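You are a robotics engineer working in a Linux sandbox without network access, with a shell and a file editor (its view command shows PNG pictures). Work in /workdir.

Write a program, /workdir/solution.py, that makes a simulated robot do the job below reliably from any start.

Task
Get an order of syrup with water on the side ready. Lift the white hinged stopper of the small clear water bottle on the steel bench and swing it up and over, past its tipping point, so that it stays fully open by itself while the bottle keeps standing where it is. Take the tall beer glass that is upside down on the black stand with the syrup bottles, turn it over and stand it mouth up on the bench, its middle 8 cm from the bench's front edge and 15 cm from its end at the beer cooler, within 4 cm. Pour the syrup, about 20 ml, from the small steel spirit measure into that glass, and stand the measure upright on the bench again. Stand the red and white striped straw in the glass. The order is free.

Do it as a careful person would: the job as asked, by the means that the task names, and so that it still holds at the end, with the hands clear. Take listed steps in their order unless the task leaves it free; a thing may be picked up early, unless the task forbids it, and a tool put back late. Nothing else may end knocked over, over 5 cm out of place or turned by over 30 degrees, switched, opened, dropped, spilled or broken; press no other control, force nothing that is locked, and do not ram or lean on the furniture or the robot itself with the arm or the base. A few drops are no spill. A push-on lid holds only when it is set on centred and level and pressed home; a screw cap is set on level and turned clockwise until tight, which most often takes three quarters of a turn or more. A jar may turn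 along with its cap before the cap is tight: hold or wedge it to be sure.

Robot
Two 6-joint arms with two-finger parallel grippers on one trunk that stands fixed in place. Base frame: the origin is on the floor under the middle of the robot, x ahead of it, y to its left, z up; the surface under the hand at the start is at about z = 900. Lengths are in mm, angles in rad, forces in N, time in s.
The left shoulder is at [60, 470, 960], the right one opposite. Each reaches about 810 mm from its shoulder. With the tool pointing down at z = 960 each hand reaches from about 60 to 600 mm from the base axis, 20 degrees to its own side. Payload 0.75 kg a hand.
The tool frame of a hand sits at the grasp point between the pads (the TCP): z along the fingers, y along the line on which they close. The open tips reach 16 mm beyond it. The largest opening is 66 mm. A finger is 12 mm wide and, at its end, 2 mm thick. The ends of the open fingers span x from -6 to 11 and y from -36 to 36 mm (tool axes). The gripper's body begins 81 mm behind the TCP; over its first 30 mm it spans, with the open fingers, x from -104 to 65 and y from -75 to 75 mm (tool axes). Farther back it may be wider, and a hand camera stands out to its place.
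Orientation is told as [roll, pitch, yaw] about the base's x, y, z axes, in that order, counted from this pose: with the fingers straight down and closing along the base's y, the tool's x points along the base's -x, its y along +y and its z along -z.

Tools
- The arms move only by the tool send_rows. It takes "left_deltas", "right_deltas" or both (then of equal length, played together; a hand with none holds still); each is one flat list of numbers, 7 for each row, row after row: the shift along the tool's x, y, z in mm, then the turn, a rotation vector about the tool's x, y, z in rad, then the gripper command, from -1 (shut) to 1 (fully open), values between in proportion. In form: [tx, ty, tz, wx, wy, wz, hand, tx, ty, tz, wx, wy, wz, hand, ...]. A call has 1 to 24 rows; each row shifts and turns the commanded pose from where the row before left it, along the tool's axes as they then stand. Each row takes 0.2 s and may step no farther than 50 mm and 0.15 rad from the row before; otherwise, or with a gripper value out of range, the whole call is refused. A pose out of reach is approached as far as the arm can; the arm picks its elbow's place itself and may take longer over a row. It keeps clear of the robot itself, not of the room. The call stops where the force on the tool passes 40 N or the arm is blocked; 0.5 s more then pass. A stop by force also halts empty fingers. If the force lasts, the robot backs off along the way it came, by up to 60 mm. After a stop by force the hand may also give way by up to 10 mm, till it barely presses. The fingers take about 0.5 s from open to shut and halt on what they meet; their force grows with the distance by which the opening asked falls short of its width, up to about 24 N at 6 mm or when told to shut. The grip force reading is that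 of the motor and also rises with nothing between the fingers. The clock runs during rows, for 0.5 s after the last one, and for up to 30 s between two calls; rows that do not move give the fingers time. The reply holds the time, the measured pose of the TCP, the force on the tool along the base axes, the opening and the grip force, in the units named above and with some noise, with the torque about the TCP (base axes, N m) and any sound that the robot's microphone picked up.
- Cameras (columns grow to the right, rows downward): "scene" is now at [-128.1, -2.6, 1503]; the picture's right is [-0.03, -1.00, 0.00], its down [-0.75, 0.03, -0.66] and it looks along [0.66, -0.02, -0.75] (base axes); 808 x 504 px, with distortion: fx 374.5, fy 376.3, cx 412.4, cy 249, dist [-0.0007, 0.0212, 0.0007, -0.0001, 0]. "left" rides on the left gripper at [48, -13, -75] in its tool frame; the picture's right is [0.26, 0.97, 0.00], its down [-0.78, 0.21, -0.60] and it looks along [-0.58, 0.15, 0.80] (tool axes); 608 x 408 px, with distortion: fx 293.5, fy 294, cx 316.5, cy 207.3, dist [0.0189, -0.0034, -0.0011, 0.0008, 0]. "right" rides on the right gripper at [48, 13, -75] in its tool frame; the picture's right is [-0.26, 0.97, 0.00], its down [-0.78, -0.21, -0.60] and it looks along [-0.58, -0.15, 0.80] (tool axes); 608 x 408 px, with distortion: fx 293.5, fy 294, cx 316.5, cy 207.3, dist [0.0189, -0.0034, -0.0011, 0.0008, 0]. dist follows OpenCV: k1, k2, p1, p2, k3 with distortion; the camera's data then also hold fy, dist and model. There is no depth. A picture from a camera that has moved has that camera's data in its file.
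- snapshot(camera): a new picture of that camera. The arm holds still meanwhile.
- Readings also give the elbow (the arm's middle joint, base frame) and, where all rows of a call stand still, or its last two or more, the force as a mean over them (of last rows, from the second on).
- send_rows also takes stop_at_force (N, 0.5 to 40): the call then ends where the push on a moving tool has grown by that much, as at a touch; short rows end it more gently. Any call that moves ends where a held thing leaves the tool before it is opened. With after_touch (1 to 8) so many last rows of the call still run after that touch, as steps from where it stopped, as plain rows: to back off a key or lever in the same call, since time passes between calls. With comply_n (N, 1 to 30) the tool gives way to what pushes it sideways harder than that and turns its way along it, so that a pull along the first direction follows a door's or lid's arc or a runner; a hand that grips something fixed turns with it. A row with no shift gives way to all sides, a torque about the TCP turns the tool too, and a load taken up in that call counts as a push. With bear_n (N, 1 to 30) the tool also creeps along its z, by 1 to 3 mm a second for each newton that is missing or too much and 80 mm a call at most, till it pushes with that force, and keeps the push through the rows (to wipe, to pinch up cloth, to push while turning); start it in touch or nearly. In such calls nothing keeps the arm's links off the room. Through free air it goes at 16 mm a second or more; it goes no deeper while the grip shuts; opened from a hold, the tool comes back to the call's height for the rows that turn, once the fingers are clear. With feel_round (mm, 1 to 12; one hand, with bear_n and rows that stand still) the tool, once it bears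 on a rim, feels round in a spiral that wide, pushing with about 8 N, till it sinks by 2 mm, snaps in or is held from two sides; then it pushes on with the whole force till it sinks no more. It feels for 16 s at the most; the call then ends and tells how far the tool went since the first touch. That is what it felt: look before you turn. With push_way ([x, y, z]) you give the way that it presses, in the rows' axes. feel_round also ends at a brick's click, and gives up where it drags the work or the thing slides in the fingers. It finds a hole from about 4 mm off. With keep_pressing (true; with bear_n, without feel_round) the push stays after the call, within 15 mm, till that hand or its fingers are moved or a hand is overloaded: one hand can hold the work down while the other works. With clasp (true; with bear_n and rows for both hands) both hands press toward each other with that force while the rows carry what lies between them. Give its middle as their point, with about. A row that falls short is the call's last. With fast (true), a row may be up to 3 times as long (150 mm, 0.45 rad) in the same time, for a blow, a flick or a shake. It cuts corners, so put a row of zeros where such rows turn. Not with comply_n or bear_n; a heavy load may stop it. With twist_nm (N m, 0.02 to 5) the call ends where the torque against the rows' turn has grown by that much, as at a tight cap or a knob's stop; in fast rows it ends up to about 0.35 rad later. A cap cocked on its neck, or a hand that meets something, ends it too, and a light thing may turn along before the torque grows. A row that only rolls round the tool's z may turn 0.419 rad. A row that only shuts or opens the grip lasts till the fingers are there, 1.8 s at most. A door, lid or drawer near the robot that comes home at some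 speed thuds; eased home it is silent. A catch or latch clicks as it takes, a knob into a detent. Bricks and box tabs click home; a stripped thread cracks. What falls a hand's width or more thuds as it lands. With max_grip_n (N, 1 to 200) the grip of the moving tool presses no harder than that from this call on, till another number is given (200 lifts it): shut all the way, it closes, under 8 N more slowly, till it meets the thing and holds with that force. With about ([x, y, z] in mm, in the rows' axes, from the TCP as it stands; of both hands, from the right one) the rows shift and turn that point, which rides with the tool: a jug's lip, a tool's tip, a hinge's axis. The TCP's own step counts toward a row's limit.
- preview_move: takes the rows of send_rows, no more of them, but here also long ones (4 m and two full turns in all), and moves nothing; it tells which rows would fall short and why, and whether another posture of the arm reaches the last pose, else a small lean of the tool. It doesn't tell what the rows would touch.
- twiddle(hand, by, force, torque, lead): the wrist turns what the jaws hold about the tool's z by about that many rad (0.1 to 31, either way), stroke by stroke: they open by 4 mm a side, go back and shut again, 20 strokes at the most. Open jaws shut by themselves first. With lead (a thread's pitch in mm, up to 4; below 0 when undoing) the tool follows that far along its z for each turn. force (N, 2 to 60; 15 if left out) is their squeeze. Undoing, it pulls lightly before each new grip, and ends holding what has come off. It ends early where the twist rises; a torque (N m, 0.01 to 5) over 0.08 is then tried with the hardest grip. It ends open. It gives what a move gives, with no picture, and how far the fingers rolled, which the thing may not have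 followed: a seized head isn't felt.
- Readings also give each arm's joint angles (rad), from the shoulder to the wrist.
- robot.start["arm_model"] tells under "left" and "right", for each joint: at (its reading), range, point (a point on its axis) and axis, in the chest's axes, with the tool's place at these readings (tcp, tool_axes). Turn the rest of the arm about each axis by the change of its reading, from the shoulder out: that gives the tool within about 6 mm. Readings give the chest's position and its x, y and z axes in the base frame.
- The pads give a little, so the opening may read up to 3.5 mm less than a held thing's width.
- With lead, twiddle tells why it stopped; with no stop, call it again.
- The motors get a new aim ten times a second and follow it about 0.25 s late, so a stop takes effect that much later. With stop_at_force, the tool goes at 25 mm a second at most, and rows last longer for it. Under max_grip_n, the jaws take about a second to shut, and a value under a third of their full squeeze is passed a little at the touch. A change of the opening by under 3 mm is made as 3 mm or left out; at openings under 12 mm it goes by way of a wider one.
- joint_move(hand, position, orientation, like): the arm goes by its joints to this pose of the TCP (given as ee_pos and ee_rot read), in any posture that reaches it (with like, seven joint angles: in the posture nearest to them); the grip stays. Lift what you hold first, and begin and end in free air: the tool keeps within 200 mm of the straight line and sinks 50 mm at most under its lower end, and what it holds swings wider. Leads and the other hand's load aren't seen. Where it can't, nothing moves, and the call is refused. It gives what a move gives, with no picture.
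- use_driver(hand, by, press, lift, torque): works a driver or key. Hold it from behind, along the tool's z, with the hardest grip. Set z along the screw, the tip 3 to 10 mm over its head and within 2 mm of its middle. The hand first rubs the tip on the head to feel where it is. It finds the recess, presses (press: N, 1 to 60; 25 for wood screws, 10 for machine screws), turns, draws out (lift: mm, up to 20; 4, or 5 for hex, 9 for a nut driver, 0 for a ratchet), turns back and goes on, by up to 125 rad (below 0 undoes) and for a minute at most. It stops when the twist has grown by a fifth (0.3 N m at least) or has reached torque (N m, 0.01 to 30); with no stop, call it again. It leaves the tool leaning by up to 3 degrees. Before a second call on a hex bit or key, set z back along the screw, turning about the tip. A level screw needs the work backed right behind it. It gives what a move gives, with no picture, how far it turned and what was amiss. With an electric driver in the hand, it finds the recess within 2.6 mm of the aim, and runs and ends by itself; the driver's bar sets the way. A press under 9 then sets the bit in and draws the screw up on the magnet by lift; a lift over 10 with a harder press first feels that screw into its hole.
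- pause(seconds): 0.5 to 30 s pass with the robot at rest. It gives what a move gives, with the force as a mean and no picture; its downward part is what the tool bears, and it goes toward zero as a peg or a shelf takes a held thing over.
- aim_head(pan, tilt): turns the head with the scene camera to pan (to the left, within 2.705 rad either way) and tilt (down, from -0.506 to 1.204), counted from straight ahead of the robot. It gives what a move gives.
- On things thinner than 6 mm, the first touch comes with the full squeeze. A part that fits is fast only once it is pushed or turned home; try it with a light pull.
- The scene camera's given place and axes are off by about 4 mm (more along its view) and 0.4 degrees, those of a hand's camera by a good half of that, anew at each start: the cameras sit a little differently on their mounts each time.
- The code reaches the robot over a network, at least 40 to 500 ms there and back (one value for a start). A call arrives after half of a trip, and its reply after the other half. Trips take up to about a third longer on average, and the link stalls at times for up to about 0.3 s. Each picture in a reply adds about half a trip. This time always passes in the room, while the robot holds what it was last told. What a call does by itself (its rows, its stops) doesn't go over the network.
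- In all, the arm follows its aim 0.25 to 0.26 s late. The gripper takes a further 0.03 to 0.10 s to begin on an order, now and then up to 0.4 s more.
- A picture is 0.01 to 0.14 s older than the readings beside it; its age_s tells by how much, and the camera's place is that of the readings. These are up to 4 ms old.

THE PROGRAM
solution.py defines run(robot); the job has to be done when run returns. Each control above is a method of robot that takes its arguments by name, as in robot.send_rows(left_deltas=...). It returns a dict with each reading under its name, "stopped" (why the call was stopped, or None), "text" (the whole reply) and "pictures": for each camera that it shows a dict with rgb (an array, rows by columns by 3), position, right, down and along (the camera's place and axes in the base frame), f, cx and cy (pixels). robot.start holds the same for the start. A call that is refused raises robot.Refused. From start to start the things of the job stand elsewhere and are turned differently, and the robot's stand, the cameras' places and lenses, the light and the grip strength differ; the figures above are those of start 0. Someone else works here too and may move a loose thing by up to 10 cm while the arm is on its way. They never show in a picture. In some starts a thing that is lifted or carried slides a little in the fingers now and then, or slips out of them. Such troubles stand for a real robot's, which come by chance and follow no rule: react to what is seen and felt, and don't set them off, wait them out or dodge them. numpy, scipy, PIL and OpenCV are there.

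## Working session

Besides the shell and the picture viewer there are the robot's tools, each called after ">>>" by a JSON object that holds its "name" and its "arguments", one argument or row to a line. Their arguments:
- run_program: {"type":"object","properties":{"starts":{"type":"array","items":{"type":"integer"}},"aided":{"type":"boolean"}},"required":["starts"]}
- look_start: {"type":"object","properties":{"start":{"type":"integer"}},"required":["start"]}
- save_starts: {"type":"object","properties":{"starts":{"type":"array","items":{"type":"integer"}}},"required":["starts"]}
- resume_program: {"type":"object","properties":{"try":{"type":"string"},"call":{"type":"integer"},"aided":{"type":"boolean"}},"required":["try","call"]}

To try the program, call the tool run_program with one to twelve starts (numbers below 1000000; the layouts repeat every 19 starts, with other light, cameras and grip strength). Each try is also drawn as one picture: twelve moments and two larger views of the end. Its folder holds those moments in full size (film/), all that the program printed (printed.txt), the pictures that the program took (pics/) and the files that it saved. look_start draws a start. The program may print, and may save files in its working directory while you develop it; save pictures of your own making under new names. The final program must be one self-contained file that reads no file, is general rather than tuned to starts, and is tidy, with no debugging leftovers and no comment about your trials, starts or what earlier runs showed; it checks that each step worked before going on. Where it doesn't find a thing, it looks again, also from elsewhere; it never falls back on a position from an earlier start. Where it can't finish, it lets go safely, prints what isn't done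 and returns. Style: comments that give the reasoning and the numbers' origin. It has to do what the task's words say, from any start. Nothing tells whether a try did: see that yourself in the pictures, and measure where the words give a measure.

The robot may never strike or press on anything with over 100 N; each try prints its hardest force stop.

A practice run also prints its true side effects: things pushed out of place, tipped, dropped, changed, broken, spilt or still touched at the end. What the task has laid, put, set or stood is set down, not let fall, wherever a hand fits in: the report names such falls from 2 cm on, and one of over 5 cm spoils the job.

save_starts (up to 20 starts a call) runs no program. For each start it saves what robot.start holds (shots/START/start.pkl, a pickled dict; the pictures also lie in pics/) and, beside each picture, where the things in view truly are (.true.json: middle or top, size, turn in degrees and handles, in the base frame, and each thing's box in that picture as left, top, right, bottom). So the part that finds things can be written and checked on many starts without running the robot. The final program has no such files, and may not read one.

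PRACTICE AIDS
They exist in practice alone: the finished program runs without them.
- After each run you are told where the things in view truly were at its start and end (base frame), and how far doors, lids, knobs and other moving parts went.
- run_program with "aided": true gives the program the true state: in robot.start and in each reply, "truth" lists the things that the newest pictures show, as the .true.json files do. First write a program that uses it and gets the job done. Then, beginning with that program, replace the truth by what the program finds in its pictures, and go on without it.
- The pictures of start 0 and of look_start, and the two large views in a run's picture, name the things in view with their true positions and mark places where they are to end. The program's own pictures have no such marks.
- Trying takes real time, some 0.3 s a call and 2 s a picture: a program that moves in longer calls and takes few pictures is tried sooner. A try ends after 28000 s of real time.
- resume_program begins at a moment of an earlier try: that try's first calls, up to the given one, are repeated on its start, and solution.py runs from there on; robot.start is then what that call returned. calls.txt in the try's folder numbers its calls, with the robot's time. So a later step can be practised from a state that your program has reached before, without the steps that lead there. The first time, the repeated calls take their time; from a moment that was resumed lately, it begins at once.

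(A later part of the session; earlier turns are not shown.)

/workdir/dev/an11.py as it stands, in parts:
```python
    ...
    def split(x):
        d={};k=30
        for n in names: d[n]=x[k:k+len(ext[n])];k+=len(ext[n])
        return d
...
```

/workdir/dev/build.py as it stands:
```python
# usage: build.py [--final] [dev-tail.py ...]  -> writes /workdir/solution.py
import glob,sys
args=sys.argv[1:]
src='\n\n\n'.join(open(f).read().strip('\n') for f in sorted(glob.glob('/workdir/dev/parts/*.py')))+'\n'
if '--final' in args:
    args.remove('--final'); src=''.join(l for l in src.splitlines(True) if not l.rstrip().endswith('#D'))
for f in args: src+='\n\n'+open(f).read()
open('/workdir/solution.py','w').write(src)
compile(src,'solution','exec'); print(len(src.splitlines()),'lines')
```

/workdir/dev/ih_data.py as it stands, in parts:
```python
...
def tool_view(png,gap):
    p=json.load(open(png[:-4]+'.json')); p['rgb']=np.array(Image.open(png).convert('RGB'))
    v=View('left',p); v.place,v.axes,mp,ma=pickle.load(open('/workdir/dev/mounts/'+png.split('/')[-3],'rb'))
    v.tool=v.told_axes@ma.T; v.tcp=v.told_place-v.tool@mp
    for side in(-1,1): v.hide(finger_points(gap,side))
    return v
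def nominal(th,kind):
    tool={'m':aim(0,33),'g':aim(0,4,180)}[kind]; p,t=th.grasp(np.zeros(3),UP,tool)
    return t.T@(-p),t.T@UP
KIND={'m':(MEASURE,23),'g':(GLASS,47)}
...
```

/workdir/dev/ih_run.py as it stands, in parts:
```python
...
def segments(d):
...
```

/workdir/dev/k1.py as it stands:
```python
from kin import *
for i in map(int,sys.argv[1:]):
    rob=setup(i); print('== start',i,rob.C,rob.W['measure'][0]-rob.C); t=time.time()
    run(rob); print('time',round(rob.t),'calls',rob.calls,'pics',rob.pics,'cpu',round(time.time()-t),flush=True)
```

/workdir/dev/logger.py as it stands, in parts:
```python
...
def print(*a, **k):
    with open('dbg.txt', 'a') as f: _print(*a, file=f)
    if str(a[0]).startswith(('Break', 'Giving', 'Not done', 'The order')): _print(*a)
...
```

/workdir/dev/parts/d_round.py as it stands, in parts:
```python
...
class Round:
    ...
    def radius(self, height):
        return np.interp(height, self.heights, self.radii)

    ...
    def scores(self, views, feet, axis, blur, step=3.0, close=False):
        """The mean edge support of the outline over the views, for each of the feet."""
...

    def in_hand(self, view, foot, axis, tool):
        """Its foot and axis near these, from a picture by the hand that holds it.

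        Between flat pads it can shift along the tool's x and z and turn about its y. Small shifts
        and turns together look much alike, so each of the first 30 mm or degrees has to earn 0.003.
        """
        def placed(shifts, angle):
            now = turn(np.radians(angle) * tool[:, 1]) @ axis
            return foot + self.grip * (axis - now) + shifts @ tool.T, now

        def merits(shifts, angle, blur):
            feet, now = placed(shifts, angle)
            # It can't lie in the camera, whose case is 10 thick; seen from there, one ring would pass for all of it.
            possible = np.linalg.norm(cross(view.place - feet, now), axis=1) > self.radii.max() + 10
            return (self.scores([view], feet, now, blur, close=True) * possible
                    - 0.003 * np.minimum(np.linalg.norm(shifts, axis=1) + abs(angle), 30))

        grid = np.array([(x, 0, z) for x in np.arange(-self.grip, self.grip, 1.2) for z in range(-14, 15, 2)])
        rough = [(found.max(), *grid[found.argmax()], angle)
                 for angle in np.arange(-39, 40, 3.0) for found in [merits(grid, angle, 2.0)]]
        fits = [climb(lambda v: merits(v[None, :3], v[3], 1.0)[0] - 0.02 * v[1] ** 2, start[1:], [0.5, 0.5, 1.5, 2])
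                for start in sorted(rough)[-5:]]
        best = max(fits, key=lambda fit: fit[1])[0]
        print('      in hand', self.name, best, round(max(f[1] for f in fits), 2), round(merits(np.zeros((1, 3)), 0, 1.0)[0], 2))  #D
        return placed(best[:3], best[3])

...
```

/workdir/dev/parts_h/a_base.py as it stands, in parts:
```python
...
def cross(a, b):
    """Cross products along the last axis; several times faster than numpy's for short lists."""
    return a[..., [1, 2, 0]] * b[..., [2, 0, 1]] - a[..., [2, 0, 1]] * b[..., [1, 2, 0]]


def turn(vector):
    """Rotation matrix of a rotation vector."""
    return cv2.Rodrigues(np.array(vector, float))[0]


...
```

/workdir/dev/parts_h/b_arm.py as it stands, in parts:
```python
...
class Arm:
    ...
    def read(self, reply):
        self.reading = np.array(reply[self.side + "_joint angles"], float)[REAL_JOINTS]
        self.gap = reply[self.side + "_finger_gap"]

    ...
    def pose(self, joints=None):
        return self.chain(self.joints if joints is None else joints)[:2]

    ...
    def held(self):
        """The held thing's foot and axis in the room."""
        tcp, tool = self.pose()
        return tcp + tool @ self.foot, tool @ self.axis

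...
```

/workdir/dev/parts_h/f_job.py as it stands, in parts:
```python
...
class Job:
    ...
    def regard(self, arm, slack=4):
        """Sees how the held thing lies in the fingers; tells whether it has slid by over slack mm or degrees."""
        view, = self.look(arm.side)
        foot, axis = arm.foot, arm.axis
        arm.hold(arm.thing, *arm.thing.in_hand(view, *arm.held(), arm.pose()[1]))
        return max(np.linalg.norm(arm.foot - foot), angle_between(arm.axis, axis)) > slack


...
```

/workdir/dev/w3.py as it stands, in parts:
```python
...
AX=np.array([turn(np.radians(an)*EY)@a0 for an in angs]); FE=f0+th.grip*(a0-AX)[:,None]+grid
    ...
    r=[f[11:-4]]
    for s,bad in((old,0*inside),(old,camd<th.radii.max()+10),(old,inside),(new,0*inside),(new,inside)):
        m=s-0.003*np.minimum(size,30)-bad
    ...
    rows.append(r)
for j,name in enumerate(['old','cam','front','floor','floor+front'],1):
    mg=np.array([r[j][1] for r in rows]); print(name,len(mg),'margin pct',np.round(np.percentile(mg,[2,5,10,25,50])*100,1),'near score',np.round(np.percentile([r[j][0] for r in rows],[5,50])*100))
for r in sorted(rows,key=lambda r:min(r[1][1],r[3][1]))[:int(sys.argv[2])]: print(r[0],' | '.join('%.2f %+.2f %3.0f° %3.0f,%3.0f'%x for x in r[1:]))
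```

```bash
cd /workdir/dev; python3 - <<'E'
p='parts/d_round.py'; s=open(p).read()
old=s[s.index('    def in_hand('):s.index('        grid = np.array([(x, 0, z) for x in np.arange(-self.grip')]
new='''    def in_hand(self, view, foot, axis, pose, gap):
        """Its foot and axis near these, from a picture by the hand that holds it, with this pose and opening.

        Between flat pads it can shift along the tool's x and z and turn about its y. Small shifts
        and turns together look much alike, so each of the first 30 mm or degrees has to earn 0.003.
        """
        tcp, tool = pose

        def placed(shifts, angle):
            now = turn(np.radians(angle) * tool[:, 1]) @ axis
            return foot + self.grip * (axis - now) + shifts @ tool.T, now

        def merits(shifts, angle, blur):
            feet, now = placed(shifts, angle)
            # It is no wider than the opening (the pads give 3.5, and the profile is good to 2 a side) and it
            # stays out of the camera's case, 10 thick; from so near, one ring would pass for all of it.
            possible = 2 * self.radius((tcp - feet) @ now) < gap + 8
            possible &= np.linalg.norm(cross(view.place - feet, now), axis=1) > self.radii.max() + 10
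            return (self.scores([view], feet, now, blur, close=True) * possible
                    - 0.003 * np.minimum(np.linalg.norm(shifts, axis=1) + abs(angle), 30))

'''
open(p,'w').write(s.replace(old,new))
p='parts/f_job.py'; s=open(p).read()
a='arm.thing.in_hand(view, *arm.held(), arm.pose()[1])'; assert a in s
open(p,'w').write(s.replace(a,'arm.thing.in_hand(view, *arm.held(), arm.pose(), arm.gap)'))
E
grep -n "in_hand" parts/*.py kin.py k1.py; python3 - <<'E'
s=open('/workdir/dev/w3.py').read()
s=s.replace("rows=[]\n","wide=2*th.radius(np.einsum('abk,ak->ab',-FE,AX))>{'m':22,'g':48}[k]+8; new_bad=wide|(camd<th.radii.max()+10)\nrows=[]\n")
s=s.replace("((old,0*inside),(old,camd<th.radii.max()+10),(old,inside),(new,0*inside),(new,inside))","((old,0*inside),(old,new_bad))").replace("['old','cam','front','floor','floor+front']","['old','new']").replace("min(r[1][1],r[3][1])","r[2][1]")
open('/workdir/dev/w5.py','w').write(s)
E
python3 w5.py m 34 | awk 'NR<=3{print;next}{printf "%s%s",$0,(NR%2?"\n":"   ||  ")}'
```

```text
parts/d_round.py:140:    def in_hand(self, view, foot, axis, pose, gap):
parts/f_job.py:208:        arm.hold(arm.thing, *arm.thing.in_hand(view, *arm.held(), arm.pose(), arm.gap))
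kin.py:75:        th.in_hand=lambda *a,n=th.name:W[n]
camera dist nominal 87.1484908983336 share infeasible cam 0.00016191054442420561 front 0.024043715846994537
old 816 margin pct [ 1.6  5.9  7.3  9.7 12. ] near score [15. 21.]
new 816 margin pct [ 2.   6.2  7.6  9.9 12.1] near score [15. 21.]
027_start155_159 0.10 -0.15  18°   1, -4 | 0.10 -0.15  18°   1, -4   ||  027_start155_166 0.13 -0.11  18°   1, -4 | 0.13 -0.11  18°   1, -4
027_start155_157 0.13 -0.10  18°   1, -4 | 0.13 -0.10  18°   1, -4   ||  042_start231_141 0.09 -0.05  15°  10,  0 | 0.09 -0.05  15°  10,  0
042_start234_148 0.14 -0.03  15°   8,  2 | 0.14 -0.03  15°   8,  2   ||  042_start231_161 0.10 -0.01  15°  10,  0 | 0.10 -0.01  15°  10,  0
042_start229_166 0.15 -0.01  18°   8,  0 | 0.15 -0.01  18°   8,  0   ||  042_start231_150 0.14 -0.01  15°  10,  0 | 0.14 -0.01  15°  10,  0
042_start234_167 0.11 -0.01  15°   8,  2 | 0.11 -0.01  15°   8,  2   ||  042_start234_154 0.16 -0.01  15°   8,  2 | 0.16 -0.01  15°   8,  2
042_start231_168 0.13 -0.01  15°   8,  2 | 0.13 -0.01  15°   8,  2   ||  042_start229_168 0.14 -0.00  18°   8,  0 | 0.14 -0.00  18°   8,  0
042_start234_156 0.11 -0.00  15°   9,  2 | 0.11 -0.00  15°   9,  2   ||  042_start234_163 0.18 +0.00  15°   8,  2 | 0.18 +0.00  15°   8,  2
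042_start231_157 0.14 +0.01  15°  10,  0 | 0.14 +0.01  15°  10,  0   ||  042_start231_148 0.15 +0.02  15°  10,  0 | 0.15 +0.02  15°  10,  0
042_start229_148 0.12 +0.02  15°   9,  2 | 0.12 +0.02  15°   9,  2   ||  042_start229_162 0.15 +0.02  15°   9,  2 | 0.15 +0.02  15°   9,  2
042_start229_155 0.08 +0.03  12°  10,  0 | 0.08 +0.03  12°  10,  0   ||  042_start229_153 0.14 +0.02  39° -35, 10 | 0.14 +0.04  18°  15, -2
033_start174_144 0.16 +0.05   6°  16, -8 | 0.16 +0.05   6°  16, -8   ||  051_start264_189 0.14 +0.05 -18°   2, -4 | 0.14 +0.05 -18°   2, -4
034_start196_158 0.14 +0.05 -18°   3, -4 | 0.14 +0.05 -18°   3, -4   ||  033_start182_158 0.16 +0.05  24°  13,-12 | 0.16 +0.05  24°  13,-12
034_start200_170 0.16 +0.02  39° -34, 14 | 0.16 +0.05 -12°   4, 10   ||  040_start223_165 0.18 +0.05  18°   4, -4 | 0.18 +0.05  18°   4, -4
033_start182_149 0.16 +0.05  15°   6, -6 | 0.16 +0.05  15°   6, -6   ||  033_start182_168 0.15 +0.06   9°  14, -4 | 0.15 +0.06   9°  14, -4
040_start216_149 0.18 +0.06 -18°   1, -4 | 0.18 +0.06 -18°   1, -4   ||  028_start170_160 0.21 +0.06 -18°   6,  2 | 0.21 +0.06 -18°   6,  2
037_start209_172 0.19 +0.06 -18°   2, -4 | 0.19 +0.06 -18°   2, -4   ||  034_start200_159 0.19 +0.06  12°  10,  4 | 0.19 +0.06  12°  10,  4
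027_start161_191 0.18 +0.06 -15°   4, -6 | 0.18 +0.06 -15°   4, -6   ||  037_start203_169 0.15 +0.06 -15°   4, -8 | 0.15 +0.06 -15°   4, -8
```

```bash
cd /workdir/dev; cat > w6.py <<'E'
from ih_run import *
for run in sorted(os.listdir('mounts'))[int(sys.argv[1])::2]:
    for k,L in segments('/workdir/runs/'+run):
        th,gap=KIND[k]; gap={'m':20.5,'g':47}[k]; f0,a0=f,a=nominal(th,k); rows=[]
        for png in L:
            v=tool_view(png,gap); f,a=th.in_hand(v,f,a,(np.zeros(3),np.eye(3)),gap); f=f*[1,0,1]
            s=f+th.grip*a-f0-th.grip*a0; rows.append((s[0],s[2],np.degrees(np.arctan2(cross(a0,a)[1],a0@a))))
        print(run,k,' '.join('%.0f,%.0f,%.0f'%r for r in rows),flush=True)
print('done')
E
export OMP_NUM_THREADS=1 OPENBLAS_NUM_THREADS=1; python3 w6.py 0 > /tmp/s0.txt 2>&1 & python3 w6.py 1 > /tmp/s1.txt 2>&1; wait; wc -l /tmp/s0.txt /tmp/s1.txt
```

```text
Still running in the background as job /tmp/bash_jobs.1000/03f6bcab4d80 (pid 14956).
```

```bash
cd /workdir/dev; for i in $(seq 55); do [ $(cat /tmp/s0.txt /tmp/s1.txt | grep -c done) = 2 ] && break; sleep 10; done; wc -l /tmp/s0.txt /tmp/s1.txt; pgrep -af w6.py; cmp final_h.py ../solution.py && echo "solution.py = final_h"
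```

```text
  129 /tmp/s0.txt
  130 /tmp/s1.txt
  259 total
solution.py = final_h
```

```bash
cd /workdir/dev; cat /tmp/s0.txt /tmp/s1.txt | python3 -c "
import sys,numpy as np
n=0;A={'g':[],'m':[]}
for l in sorted(sys.stdin):
    w=l.split()
    if len(w)<3: continue
    v=np.array([[float(x) for x in t.split(',')] for t in w[2:]]); n+=len(v); A[w[1]]+=list(v)
    if (np.linalg.norm(v[:,:2],axis=1)>11).any() or (abs(v[:,2])>8).any(): print(l.strip())
print(n,{k:np.percentile(np.array(a),[5,50,95],axis=0).T.tolist() for k,a in A.items()})"
```

```text
026_start144 g -2,2,-1 -3,2,-0 -9,7,-2
026_start145 g -3,3,0 -10,7,-0 -11,7,0
026_start146 m -0,-2,-1 0,-1,4 0,-1,4 1,-1,7 1,-2,6 1,-3,11 1,-2,12 1,-3,13
026_start148 g -10,5,-2 -10,5,-2 -10,5,-3
027_start155 m 1,-1,4 1,-1,5 1,-2,7 1,-3,12 1,-3,17 1,-3,17 0,-3,18
027_start157 m 1,-1,2 1,-1,2 2,-0,1 2,-2,6 2,-2,6 1,-3,9
027_start158 g 25,-1,0 25,-1,-0 25,-1,-0
027_start159 g -2,4,-1 -6,6,-2 -10,7,-0 -10,7,-1
027_start162 g -3,1,0 -3,1,0 -12,5,-0
028_start166 g -3,1,-0 -10,5,-1 -9,5,-1 -10,5,-2
028_start170 g 7,2,-0 11,2,1 13,1,-1
028_start170 m -1,2,1 -1,2,2 3,1,5 2,1,10 2,1,9 2,1,9 2,1,9 2,1,12 2,1,12
028_start175 g 14,7,-1 20,1,0 21,1,-1
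028_start175 m -1,1,1 1,1,4 1,1,3 1,-1,9 1,-1,12 1,-2,13
033_start174 m 1,1,-10 0,-1,2 0,-1,2 0,-1,1 1,-0,5 1,-0,4 1,-0,4
033_start179 g -3,4,0 -7,6,-1 -10,8,-1 -9,9,-4
034_start189 m -1,0,2 -0,0,2 2,-1,6 2,-1,11 2,-1,10 1,-2,13 1,-2,14 1,-2,14 1,-2,14
034_start195 m -2,0,1 1,0,5 1,0,6 2,0,6 2,-1,8 2,-2,14 2,-2,14 1,-3,15
034_start200 m -1,0,1 7,9,1 8,8,4 8,8,3 7,8,3 6,9,0 3,7,2
037_start206 g 17,7,-3 17,8,-4 17,7,-4
037_start209 g -9,4,0 -8,4,-0 -8,4,-0 -10,5,-0
037_start211 g 19,-0,-0 20,-1,-0 19,-0,-0 19,0,-1
040_start219 m -2,0,1 -2,0,1 -2,1,0 -1,1,2 2,-1,12 2,-1,12 2,-1,13
040_start222 g -1,1,-1 -11,7,-2 -11,7,-2 -11,7,-2
040_start223 m -0,1,2 2,0,6 2,-0,10 1,-1,14 2,-1,14 2,-2,15
042_start228 g 19,5,-2 19,6,-3 28,1,-5 28,1,-5
042_start229 m -1,-0,1 9,3,12 12,-1,18 11,-0,17 14,-1,16 6,2,15 6,2,14 2,1,15
042_start231 g -7,6,-1 -10,8,-0 -12,8,-0
042_start231 m 10,1,14 10,0,16 10,0,16 10,0,16 10,0,16 10,-0,17
042_start232 g 9,4,1 9,3,1 14,-0,1
042_start233 g -12,8,0 -12,8,-0 -14,8,-1
042_start234 m 9,2,15 9,2,15 9,2,15 8,2,13 8,2,13 2,-0,15
048_start237 g 16,-0,-1 16,-1,-1 22,-5,-1
048_start238 m -0,1,2 2,1,4 2,1,6 2,1,7 2,1,7 2,0,9
051_start258 g 4,5,0 11,1,1 11,1,1
051_start259 g -2,2,0 -8,8,-2 -7,7,-2 -8,7,-3
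051_start260 g -3,4,0 -5,5,1 -12,8,0
051_start260 m 1,1,1 2,1,5 2,1,5 2,1,9 2,1,12 2,0,13
051_start261 m 1,-1,2 0,-1,2 1,-1,4 1,-2,7 1,-2,7 1,-3,9
051_start262 m 0,0,1 0,0,1 0,-0,5 0,-1,9 1,-1,8 0,-2,11
051_start263 g -5,3,-0 -4,4,-2 -9,6,-2 -11,6,-5
051_start266 g -3,2,0 -3,2,0 -9,4,1 -9,4,1 -9,4,-1 -10,4,-1 3,-5,-35 3,-5,-36 4,-5,-36
1225 {'g': [[-10.0, -3.0, 13.599999999999966], [0.0, 2.0, 7.0], [-3.0, 0.0, 1.0]], 'm': [[-2.0, 0.0, 2.0], [-2.0, 0.0, 2.0], [-2.25, 1.0, 12.0]]}
```

```bash
cd /workdir/dev; cat ks.sh; python3 build.py --final && python3 lint.py; cp ../solution.py final_i.py; diff final_h.py final_i.py; export OMP_NUM_THREADS=1 OPENBLAS_NUM_THREADS=1; timeout 400 python3 k1.py 0 3 2>&1 | tail -8 | cut -c1-220; cmp final_i.py ../solution.py && echo "solution = final_i"
```

```text
cat /tmp/k_a.txt /tmp/k_b.txt | awk '/^== /{printf "\n%s %s: ",$2,$3} /plan (take|put|pour|stand|push|hold)/{printf "%s%s ",substr($2,1,2) substr($4,1,2),"=" $NF} /Break|Giving|Not done|ready|Error/{printf "%s ",$0} /^time/{printf "%s",$2}' | cut -c1-250
1914 lines
unused top run
1907 print(f"Breaking off {steps[0].__name__}: {trouble}.")
1912 print(f"Giving up: {trouble}.")
1914 print("Not done: " + "; ".join(missing) + "." if missing else "The order is ready.")
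812,813c812,813
<     def in_hand(self, view, foot, axis, tool):
<         """Its foot and axis near these, from a picture by the hand that holds it.
---
>     def in_hand(self, view, foot, axis, pose, gap):
>         """Its foot and axis near these, from a picture by the hand that holds it, with this pose and opening.
817a818,819
>         tcp, tool = pose
> 
823c825,830
<             return (self.scores([view], *placed(shifts, angle), blur, close=True)
---
>             feet, now = placed(shifts, angle)
>             # It is no wider than the opening (the pads give 3.5, and the profile is good to 2 a side) and it
>             # stays out of the camera's case, 10 thick; from so near, one ring would pass for all of it.
>             possible = 2 * self.radius((tcp - feet) @ now) < gap + 8
>             possible &= np.linalg.norm(cross(view.place - feet, now), axis=1) > self.radii.max() + 10
>             return (self.scores([view], feet, now, blur, close=True) * possible
1367c1374
<         arm.hold(arm.thing, *arm.thing.in_hand(view, *arm.held(), arm.pose()[1]))
---
>         arm.hold(arm.thing, *arm.thing.in_hand(view, *arm.held(), arm.pose(), arm.gap))
      travel right 3 30.0 need 18
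   see stopper 0.7
   see measure 0.7
   see glass 0.7
   state 125 [ 500.   30. 1109.] [-1. -0. -0.] [495.01 255.06 900.  ] [389.99 190.03 900.  ] True None True True set()
   shade 1.00 standing straw 0.90
The order is ready.
time 392 calls 176 pics 51 cpu 9
solution = final_i
```

>>> {"name": "run_program", "arguments": {
  "starts": [266,270,271,272,273,274,275,276,277,278,279,280],
  "aided": false
}}

```text
start 266: the program ran to its end; ended at 517 s after 209 calls; force stops 0; side effects: none; picture: runs/056_start266/film.png
truly, at the start (base frame, mm): swing stopper middle [448.0, -70.0, 1143.0], turned to 0.0 degrees (shut 0.0, open 125.0); tall beer glass middle [538.0, 401.0, 979.0], turned 75.0 degrees; steel work bench top [620.0, -510.0, 900.0], turned -90.0 degrees; spirit measure middle [501.0, 23.0, 944.0], turned -48.0 degrees; paper straw middle [313.0, -32.0, 903.0], turned -31.0 degrees; black steel stand middle [733.0, 570.0, 450.0], turned -90.0 degrees; water flow lever middle [435.0, 513.0, 1274.0], turned to 80.0 degrees (shut 0.0, open 90.0); faceted tumbler middle [396.0, 551.0, 1021.0], turned -80.0 degrees; chilled water tap handle middle [403.0, 548.0, 1339.0], turned to 0.0 degrees (shut 0.0, open 48.0); paper towel middle [419.0, 588.0, 971.0], its own corners [[346.0, 725.0, 973.0], [346.0, 469.0, 947.0], [492.0, 462.0, 950.0], [492.0, 725.0, 974.0]], 96% lying open; drip tray grid middle [419.0, 601.0, 970.0], turned -90.0 degrees; beer tap handle middle [403.0, 633.0, 1345.0], turned to 0.0 degrees (shut 0.0, open 48.0); syrup bottle cap middle [616.0, 381.0, 1206.0], turned -48.0 degrees; bar spoon middle [535.0, -410.0, 904.0], turned -90.0 degrees; peach syrup bottle middle [616.0, 381.0, 1058.0], turned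 -48.0 degrees; braided beer hose middle [402.0, 462.0, 768.0]
truly, at the end (base frame, mm): swing stopper middle [424.0, -71.0, 1088.0], turned to 125.0 degrees (shut 0.0, open 125.0); tall beer glass middle [339.0, 86.0, 979.0], turned -26.0 degrees; spirit measure middle [446.0, 152.0, 944.0], turned -35.0 degrees; paper straw middle [332.0, 92.0, 1010.0], turned -38.0 degrees; black steel stand middle [733.0, 570.0, 450.0], turned -90.0 degrees; small water bottle middle [451.0, -71.0, 1023.0], turned -90.0 degrees; syrup bottle cap middle [616.0, 381.0, 1206.0], turned -48.0 degrees; card reader cancel key middle [555.0, 156.0, 925.0], slid to -0.0 (shut 0.0, open 2.0); card reader zero key middle [557.0, 140.0, 925.0], slid to -0.0 (shut 0.0, open 2.0); card reader seven key middle [571.0, 158.0, 928.0], slid to -0.0 (shut 0.0, open 2.0); card reader enter key middle [559.0, 123.0, 925.0], slid to -0.0 (shut 0.0, open 2.0); card reader eight key middle [573.0, 142.0, 928.0], slid to -0.0 (shut 0.0, open 2.0); chilled water tap handle middle [403.0, 548.0, 1339.0], turned to 0.0 degrees (shut 0.0, open 48.0); card reader four key middle [587.0, 161.0, 931.0], slid to -0.0 (shut 0.0, open 2.0); peach syrup bottle middle [616.0, 381.0, 1058.0], turned -48.0 degrees; card reader nine key middle [576.0, 126.0, 928.0], slid to -0.0 (shut 0.0, open 2.0)
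truly, parts that move: swing stopper turns from 0 (shut) to 125 (open) degrees: 0 at the start, 0 to 125 on the way, 125 at the end; water flow lever turns from 0 (shut) to 90 (open) degrees: 80 at the start, 80 to 80 on the way, 80 at the end; chilled water tap handle turns from 0 (shut) to 48 (open) degrees: 0 at the start, 0 to 0 on the way, 0 at the end; beer tap handle turns from 0 (shut) to 48 (open) degrees: 0 at the start, 0 to 0 on the way, 0 at the end; card reader cancel key slides from 0 (shut) to 2 (open) mm: -0 at the start, -0 to -0 on the way, -0 at the end; card reader zero key slides from 0 (shut) to 2 (open) mm: -0 at the start, -0 to -0 on the way, -0 at the end; card reader enter key slides from 0 (shut) to 2 (open) mm: -0 at the start, -0 to -0 on the way, -0 at the end; top drawer slides from 0 (shut) to 475 (open) mm: 0 at the start, 0 to 0 on the way, 0 at the end
The order is ready.

start 270: the program ran to its end; ended at 395 s after 180 calls; force stops 0; side effects: none; picture: runs/056_start270/film.png
truly, at the start (base frame, mm): swing stopper middle [448.0, -20.0, 1143.0], turned to 0.0 degrees (shut 0.0, open 125.0); tall beer glass middle [538.0, 451.0, 979.0], turned 75.0 degrees; steel work bench top [620.0, -460.0, 900.0], turned -90.0 degrees; spirit measure middle [435.0, 143.0, 944.0], turned -109.0 degrees; paper straw middle [323.0, -140.0, 903.0], turned 12.0 degrees; black steel stand middle [733.0, 620.0, 450.0], turned -90.0 degrees; faceted tumbler middle [396.0, 601.0, 1021.0], turned -80.0 degrees; chilled water tap handle middle [403.0, 598.0, 1339.0], turned to 0.0 degrees (shut 0.0, open 48.0); paper towel middle [419.0, 638.0, 971.0], its own corners [[346.0, 775.0, 973.0], [346.0, 519.0, 947.0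], [492.0, 512.0, 950.0], [492.0, 775.0, 974.0]], 96% lying open; drip tray grid middle [419.0, 651.0, 970.0], turned -90.0 degrees; beer tap handle middle [403.0, 683.0, 1345.0], turned to 0.0 degrees (shut 0.0, open 48.0); syrup bottle cap middle [616.0, 431.0, 1206.0], turned -48.0 degrees; peach syrup bottle middle [616.0, 431.0, 1058.0], turned -48.0 degrees; bar spoon middle [535.0, -360.0, 904.0], turned -90.0 degrees; syrup bottle cap middle [701.0, 432.0, 1206.0], turned -28.0 degrees; braided beer hose middle [402.0, 512.0, 768.0]
truly, at the end (base frame, mm): swing stopper middle [423.0, -20.0, 1088.0], turned to 125.0 degrees (shut 0.0, open 125.0); tall beer glass middle [341.0, 138.0, 979.0], turned 0.0 degrees; spirit measure middle [446.0, 202.0, 944.0], turned -88.0 degrees; paper straw middle [332.0, 132.0, 1010.0], turned 33.0 degrees; black steel stand middle [733.0, 620.0, 450.0], turned -90.0 degrees; small water bottle middle [450.0, -21.0, 1023.0], turned -91.0 degrees; syrup bottle cap middle [616.0, 431.0, 1206.0], turned -48.0 degrees; card reader cancel key middle [555.0, 206.0, 925.0], slid to -0.0 (shut 0.0, open 2.0); card reader zero key middle [557.0, 190.0, 925.0], slid to -0.0 (shut 0.0, open 2.0); card reader seven key middle [571.0, 208.0, 928.0], slid to -0.0 (shut 0.0, open 2.0); card reader enter key middle [559.0, 173.0, 925.0], slid to -0.0 (shut 0.0, open 2.0); chilled water tap handle middle [403.0, 598.0, 1339.0], turned to 0.0 degrees (shut 0.0, open 48.0); card reader eight key middle [573.0, 192.0, 928.0], slid to -0.0 (shut 0.0, open 2.0); peach syrup bottle middle [616.0, 431.0, 1058.0], turned -48.0 degrees; card reader four key middle [587.0, 211.0, 931.0], slid to -0.0 (shut 0.0, open 2.0); faceted tumbler middle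 [396.0, 601.0, 1021.0], turned -80.0 degrees
truly, parts that move: swing stopper turns from 0 (shut) to 125 (open) degrees: 0 at the start, 0 to 125 on the way, 125 at the end; chilled water tap handle turns from 0 (shut) to 48 (open) degrees: 0 at the start, 0 to 0 on the way, 0 at the end; beer tap handle turns from 0 (shut) to 48 (open) degrees: 0 at the start, 0 to 0 on the way, 0 at the end; card reader cancel key slides from 0 (shut) to 2 (open) mm: -0 at the start, -0 to -0 on the way, -0 at the end; card reader zero key slides from 0 (shut) to 2 (open) mm: -0 at the start, -0 to -0 on the way, -0 at the end; card reader enter key slides from 0 (shut) to 2 (open) mm: -0 at the start, -0 to -0 on the way, -0 at the end; card reader seven key slides from 0 (shut) to 2 (open) mm: -0 at the start, -0 to -0 on the way, -0 at the end; card reader eight key slides from 0 (shut) to 2 (open) mm: -0 at the start, -0 to -0 on the way, -0 at the end
The order is ready.

start 271: the program ran to its end; ended at 474 s after 214 calls; force stops 0; side effects: none; picture: runs/056_start271/film.png
truly, at the start (base frame, mm): swing stopper middle [448.0, -20.0, 1143.0], turned to 0.0 degrees (shut 0.0, open 125.0); tall beer glass middle [538.0, 451.0, 979.0], turned 75.0 degrees; steel work bench top [620.0, -460.0, 900.0], turned -90.0 degrees; spirit measure middle [338.0, 64.0, 944.0], turned 94.0 degrees; paper straw middle [322.0, -163.0, 903.0], turned -11.0 degrees; black steel stand middle [733.0, 620.0, 450.0], turned -90.0 degrees; water flow lever middle [435.0, 563.0, 1274.0], turned to 80.0 degrees (shut 0.0, open 90.0); faceted tumbler middle [396.0, 601.0, 1021.0], turned -80.0 degrees; paper towel middle [419.0, 638.0, 971.0], its own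 corners [[346.0, 775.0, 973.0], [346.0, 519.0, 947.0], [492.0, 512.0, 950.0], [492.0, 775.0, 974.0]], 96% lying open; drip tray grid middle [419.0, 651.0, 970.0], turned -90.0 degrees; syrup bottle cap middle [616.0, 431.0, 1206.0], turned -48.0 degrees; peach syrup bottle middle [616.0, 431.0, 1058.0], turned -48.0 degrees; bar spoon middle [535.0, -360.0, 904.0], turned -90.0 degrees; syrup bottle cap middle [701.0, 432.0, 1206.0], turned -28.0 degrees; braided beer hose middle [402.0, 512.0, 768.0]; tongs middle [625.0, -436.0, 915.0], turned -90.0 degrees
truly, at the end (base frame, mm): swing stopper middle [421.0, -22.0, 1088.0], turned to 125.0 degrees (shut 0.0, open 125.0); tall beer glass middle [340.0, 137.0, 979.0], turned -5.0 degrees; spirit measure middle [448.0, 203.0, 944.0], turned 135.0 degrees; paper straw middle [331.0, 131.0, 1010.0], turned 41.0 degrees; black steel stand middle [733.0, 620.0, 450.0], turned -90.0 degrees; small water bottle middle [448.0, -23.0, 1023.0], turned -91.0 degrees; syrup bottle cap middle [616.0, 431.0, 1206.0], turned -48.0 degrees; card reader cancel key middle [555.0, 206.0, 925.0], slid to -0.0 (shut 0.0, open 2.0); card reader zero key middle [557.0, 190.0, 925.0], slid to -0.0 (shut 0.0, open 2.0); card reader seven key middle [571.0, 208.0, 928.0], slid to -0.0 (shut 0.0, open 2.0); chilled water tap handle middle [403.0, 598.0, 1339.0], turned to 0.0 degrees (shut 0.0, open 48.0); card reader enter key middle [559.0, 173.0, 925.0], slid to -0.0 (shut 0.0, open 2.0); card reader eight key middle [573.0, 192.0, 928.0], slid to -0.0 (shut 0.0, open 2.0); peach syrup bottle middle [616.0, 431.0, 1058.0], turned -48.0 degrees; card reader four key middle [587.0, 211.0, 931.0], slid to -0.0 (shut 0.0, open 2.0); faceted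 tumbler middle [396.0, 601.0, 1021.0], turned -80.0 degrees
truly, parts that move: swing stopper turns from 0 (shut) to 125 (open) degrees: 0 at the start, 0 to 125 on the way, 125 at the end; water flow lever turns from 0 (shut) to 90 (open) degrees: 80 at the start, 80 to 80 on the way, 80 at the end; chilled water tap handle turns from 0 (shut) to 48 (open) degrees: 0 at the start, 0 to 0 on the way, 0 at the end; beer tap handle turns from 0 (shut) to 48 (open) degrees: 0 at the start, 0 to 0 on the way, 0 at the end; card reader cancel key slides from 0 (shut) to 2 (open) mm: -0 at the start, -0 to -0 on the way, -0 at the end; card reader zero key slides from 0 (shut) to 2 (open) mm: -0 at the start, -0 to -0 on the way, -0 at the end; card reader enter key slides from 0 (shut) to 2 (open) mm: -0 at the start, -0 to -0 on the way, -0 at the end; card reader seven key slides from 0 (shut) to 2 (open) mm: -0 at the start, -0 to -0 on the way, -0 at the end
The order is ready.

start 272: the program ran to its end; ended at 479 s after 186 calls; force stops 0; side effects: none; picture: runs/056_start272/film.png
truly, at the start (base frame, mm): swing stopper middle [448.0, -20.0, 1143.0], turned to 0.0 degrees (shut 0.0, open 125.0); tall beer glass middle [538.0, 451.0, 979.0], turned 75.0 degrees; steel work bench top [620.0, -460.0, 900.0], turned -90.0 degrees; spirit measure middle [486.0, 144.0, 944.0], turned 93.0 degrees; paper straw middle [325.0, 38.0, 903.0], turned 8.0 degrees; black steel stand middle [733.0, 620.0, 450.0], turned -90.0 degrees; water flow lever middle [435.0, 563.0, 1274.0], turned to 80.0 degrees (shut 0.0, open 90.0); faceted tumbler middle [396.0, 601.0, 1021.0], turned -80.0 degrees; chilled water tap handle middle [403.0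, 598.0, 1339.0], turned to 0.0 degrees (shut 0.0, open 48.0); paper towel middle [419.0, 638.0, 971.0], its own corners [[346.0, 775.0, 973.0], [346.0, 519.0, 947.0], [492.0, 512.0, 950.0], [492.0, 775.0, 974.0]], 96% lying open; drip tray grid middle [419.0, 651.0, 970.0], turned -90.0 degrees; beer tap handle middle [403.0, 683.0, 1345.0], turned to 0.0 degrees (shut 0.0, open 48.0); syrup bottle cap middle [616.0, 431.0, 1206.0], turned -48.0 degrees; peach syrup bottle middle [616.0, 431.0, 1058.0], turned -48.0 degrees; bar spoon middle [535.0, -360.0, 904.0], turned -90.0 degrees; syrup bottle cap middle [701.0, 432.0, 1206.0], turned -28.0 degrees
truly, at the end (base frame, mm): swing stopper middle [422.0, -21.0, 1088.0], turned to 125.0 degrees (shut 0.0, open 125.0); tall beer glass middle [339.0, 139.0, 979.0], turned -8.0 degrees; spirit measure middle [444.0, 207.0, 944.0], turned 91.0 degrees; paper straw middle [332.0, 129.0, 1010.0], turned 43.0 degrees; black steel stand middle [733.0, 620.0, 450.0], turned -90.0 degrees; small water bottle middle [449.0, -21.0, 1023.0], turned -91.0 degrees; syrup bottle cap middle [616.0, 431.0, 1206.0], turned -48.0 degrees; card reader cancel key middle [555.0, 206.0, 925.0], slid to -0.0 (shut 0.0, open 2.0); card reader zero key middle [557.0, 190.0, 925.0], slid to -0.0 (shut 0.0, open 2.0); card reader seven key middle [571.0, 208.0, 928.0], slid to -0.0 (shut 0.0, open 2.0); card reader enter key middle [559.0, 173.0, 925.0], slid to -0.0 (shut 0.0, open 2.0); card reader eight key middle [573.0, 192.0, 928.0], slid to -0.0 (shut 0.0, open 2.0); chilled water tap handle middle [403.0, 598.0, 1339.0], turned to 0.0 degrees (shut 0.0, open 48.0); card reader four key middle [587.0, 211.0, 931.0], slid to -0.0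 (shut 0.0, open 2.0); peach syrup bottle middle [616.0, 431.0, 1058.0], turned -48.0 degrees; card reader nine key middle [576.0, 176.0, 928.0], slid to -0.0 (shut 0.0, open 2.0)
truly, parts that move: swing stopper turns from 0 (shut) to 125 (open) degrees: 0 at the start, 0 to 125 on the way, 125 at the end; water flow lever turns from 0 (shut) to 90 (open) degrees: 80 at the start, 80 to 80 on the way, 80 at the end; chilled water tap handle turns from 0 (shut) to 48 (open) degrees: 0 at the start, 0 to 0 on the way, 0 at the end; beer tap handle turns from 0 (shut) to 48 (open) degrees: 0 at the start, 0 to 0 on the way, 0 at the end; card reader cancel key slides from 0 (shut) to 2 (open) mm: -0 at the start, -0 to -0 on the way, -0 at the end; card reader zero key slides from 0 (shut) to 2 (open) mm: -0 at the start, -0 to -0 on the way, -0 at the end; top drawer slides from 0 (shut) to 475 (open) mm: 0 at the start, 0 to 0 on the way, 0 at the end; card reader seven key slides from 0 (shut) to 2 (open) mm: -0 at the start, -0 to -0 on the way, -0 at the end
The order is ready.

start 273: the program ran to its end; ended at 423 s after 190 calls; force stops 0; side effects: none; picture: runs/056_start273/film.png
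truly, at the start (base frame, mm): swing stopper middle [448.0, 30.0, 1143.0], turned to 0.0 degrees (shut 0.0, open 125.0); tall beer glass middle [538.0, 501.0, 979.0], turned 75.0 degrees; steel work bench top [620.0, -410.0, 900.0], turned -90.0 degrees; spirit measure middle [363.0, 100.0, 944.0], turned -124.0 degrees; paper straw middle [419.0, -93.0, 903.0], turned -167.0 degrees; black steel stand middle [733.0, 670.0, 450.0], turned -90.0 degrees; faceted tumbler middle [396.0, 651.0, 1021.0], turned -80.0 degrees; chilled water tap handle middle [403.0, 648.0, 1339.0], turned to 0.0 degrees (shut 0.0, open 48.0); paper towel middle [419.0, 688.0, 971.0], its own corners [[346.0, 825.0, 973.0], [346.0, 569.0, 947.0], [492.0, 562.0, 950.0], [492.0, 825.0, 974.0]], 96% lying open; syrup bottle cap middle [616.0, 481.0, 1206.0], turned -48.0 degrees; drip tray grid middle [419.0, 701.0, 970.0], turned -90.0 degrees; beer tap handle middle [403.0, 733.0, 1345.0], turned to 0.0 degrees (shut 0.0, open 48.0); peach syrup bottle middle [616.0, 481.0, 1058.0], turned -48.0 degrees; bar spoon middle [535.0, -310.0, 904.0], turned -90.0 degrees; syrup bottle cap middle [701.0, 482.0, 1206.0], turned -28.0 degrees; card reader cancel key middle [555.0, 256.0, 925.0], slid to -0.0 (shut 0.0, open 2.0)
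truly, at the end (base frame, mm): swing stopper middle [423.0, 29.0, 1088.0], turned to 125.0 degrees (shut 0.0, open 125.0); tall beer glass middle [338.0, 187.0, 979.0], turned -13.0 degrees; spirit measure middle [323.0, 288.0, 944.0], turned -149.0 degrees; paper straw middle [333.0, 177.0, 1010.0], turned -129.0 degrees; black steel stand middle [733.0, 670.0, 450.0], turned -90.0 degrees; small water bottle middle [450.0, 28.0, 1023.0], turned -91.0 degrees; syrup bottle cap middle [616.0, 481.0, 1206.0], turned -48.0 degrees; card reader cancel key middle [555.0, 256.0, 925.0], slid to -0.0 (shut 0.0, open 2.0); card reader zero key middle [557.0, 240.0, 925.0], slid to -0.0 (shut 0.0, open 2.0); card reader seven key middle [571.0, 258.0, 928.0], slid to -0.0 (shut 0.0, open 2.0); card reader enter key middle [559.0, 223.0, 925.0], slid to -0.0 (shut 0.0, open 2.0); chilled water tap handle middle [403.0, 648.0, 1339.0], turned to 0.0 degrees (shut 0.0, open 48.0); card reader eight key middle [573.0, 242.0, 928.0], slid to -0.0 (shut 0.0, open 2.0); peach syrup bottle middle [616.0, 481.0, 1058.0], turned -48.0 degrees; card reader four key middle [587.0, 261.0, 931.0], slid to -0.0 (shut 0.0, open 2.0); card reader nine key middle [576.0, 226.0, 928.0], slid to -0.0 (shut 0.0, open 2.0)
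truly, parts that move: swing stopper turns from 0 (shut) to 125 (open) degrees: 0 at the start, 0 to 125 on the way, 125 at the end; chilled water tap handle turns from 0 (shut) to 48 (open) degrees: 0 at the start, 0 to 0 on the way, 0 at the end; beer tap handle turns from 0 (shut) to 48 (open) degrees: 0 at the start, 0 to 0 on the way, 0 at the end; card reader cancel key slides from 0 (shut) to 2 (open) mm: -0 at the start, -0 to -0 on the way, -0 at the end; card reader seven key slides from 0 (shut) to 2 (open) mm: -0 at the start, -0 to -0 on the way, -0 at the end; card reader zero key slides from 0 (shut) to 2 (open) mm: -0 at the start, -0 to -0 on the way, -0 at the end; card reader enter key slides from 0 (shut) to 2 (open) mm: -0 at the start, -0 to -0 on the way, -0 at the end; card reader eight key slides from 0 (shut) to 2 (open) mm: -0 at the start, -0 to -0 on the way, -0 at the end
The order is ready.

start 274: the program ran to its end; ended at 505 s after 219 calls; force stops 0; side effects: none; picture: runs/056_start274/film.png
truly, at the start (base frame, mm): swing stopper middle [498.0, -20.0, 1143.0], turned to 0.0 degrees (shut 0.0, open 125.0); tall beer glass middle [588.0, 451.0, 979.0], turned 75.0 degrees; steel work bench top [670.0, -460.0, 900.0], turned -90.0 degrees; spirit measure middle [502.0, 73.0, 944.0], turned -46.0 degrees; paper straw middle [354.0, -115.0, 903.0], turned -133.0 degrees; black steel stand middle [784.0, 620.0, 450.0], turned -90.0 degrees; water flow lever middle [485.0, 563.0, 1274.0], turned to 80.0 degrees (shut 0.0, open 90.0); faceted tumbler middle [446.0, 601.0, 1021.0], turned -80.0 degrees; chilled water tap handle middle [453.0, 598.0, 1339.0], turned to 0.0 degrees (shut 0.0, open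 48.0); paper towel middle [469.0, 638.0, 971.0], its own corners [[396.0, 775.0, 973.0], [396.0, 519.0, 947.0], [542.0, 512.0, 950.0], [542.0, 775.0, 974.0]], 96% lying open; drip tray grid middle [469.0, 651.0, 970.0], turned -90.0 degrees; syrup bottle cap middle [666.0, 431.0, 1206.0], turned -48.0 degrees; bar spoon middle [585.0, -360.0, 904.0], turned -90.0 degrees; peach syrup bottle middle [666.0, 431.0, 1058.0], turned -48.0 degrees; braided beer hose middle [452.0, 512.0, 768.0]; bucket bail middle [406.0, 645.0, 771.0], turned to -0.0 degrees (shut 0.0, open 170.0)
truly, at the end (base frame, mm): swing stopper middle [473.0, -20.0, 1088.0], turned to 125.0 degrees (shut 0.0, open 125.0); tall beer glass middle [393.0, 142.0, 979.0], turned -7.0 degrees; spirit measure middle [502.0, 202.0, 944.0], turned -45.0 degrees; paper straw middle [385.0, 133.0, 1010.0], turned -142.0 degrees; black steel stand middle [784.0, 620.0, 450.0], turned -90.0 degrees; small water bottle middle [500.0, -22.0, 1023.0], turned -94.0 degrees; syrup bottle cap middle [666.0, 431.0, 1206.0], turned -48.0 degrees; card reader cancel key middle [605.0, 206.0, 925.0], slid to -0.0 (shut 0.0, open 2.0); card reader zero key middle [607.0, 190.0, 925.0], slid to -0.0 (shut 0.0, open 2.0); card reader seven key middle [621.0, 208.0, 928.0], slid to -0.0 (shut 0.0, open 2.0); chilled water tap handle middle [453.0, 598.0, 1339.0], turned to 0.0 degrees (shut 0.0, open 48.0); card reader enter key middle [609.0, 173.0, 925.0], slid to -0.0 (shut 0.0, open 2.0); peach syrup bottle middle [666.0, 431.0, 1058.0], turned -48.0 degrees; card reader eight key middle [623.0, 192.0, 928.0], slid to -0.0 (shut 0.0, open 2.0); faceted tumbler middle [446.0, 601.0, 1021.0], turned -80.0 degrees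; card reader four key middle [637.0, 211.0, 931.0], slid to -0.0 (shut 0.0, open 2.0)
truly, parts that move: swing stopper turns from 0 (shut) to 125 (open) degrees: 0 at the start, 0 to 125 on the way, 125 at the end; water flow lever turns from 0 (shut) to 90 (open) degrees: 80 at the start, 80 to 80 on the way, 80 at the end; chilled water tap handle turns from 0 (shut) to 48 (open) degrees: 0 at the start, 0 to 0 on the way, 0 at the end; bucket bail turns from 0 (shut) to 170 (open) degrees: -0 at the start, -0 to -0 on the way, -0 at the end; beer tap handle turns from 0 (shut) to 48 (open) degrees: 0 at the start, 0 to 0 on the way, 0 at the end; card reader zero key slides from 0 (shut) to 2 (open) mm: -0 at the start, -0 to -0 on the way, -0 at the end; card reader enter key slides from 0 (shut) to 2 (open) mm: -0 at the start, -0 to -0 on the way, -0 at the end; card reader nine key slides from 0 (shut) to 2 (open) mm: -0 at the start, -0 to -0 on the way, -0 at the end
The order is ready.

start 275: the program ran to its end; ended at 441 s after 205 calls; force stops 0; side effects: none; picture: runs/056_start275/film.png
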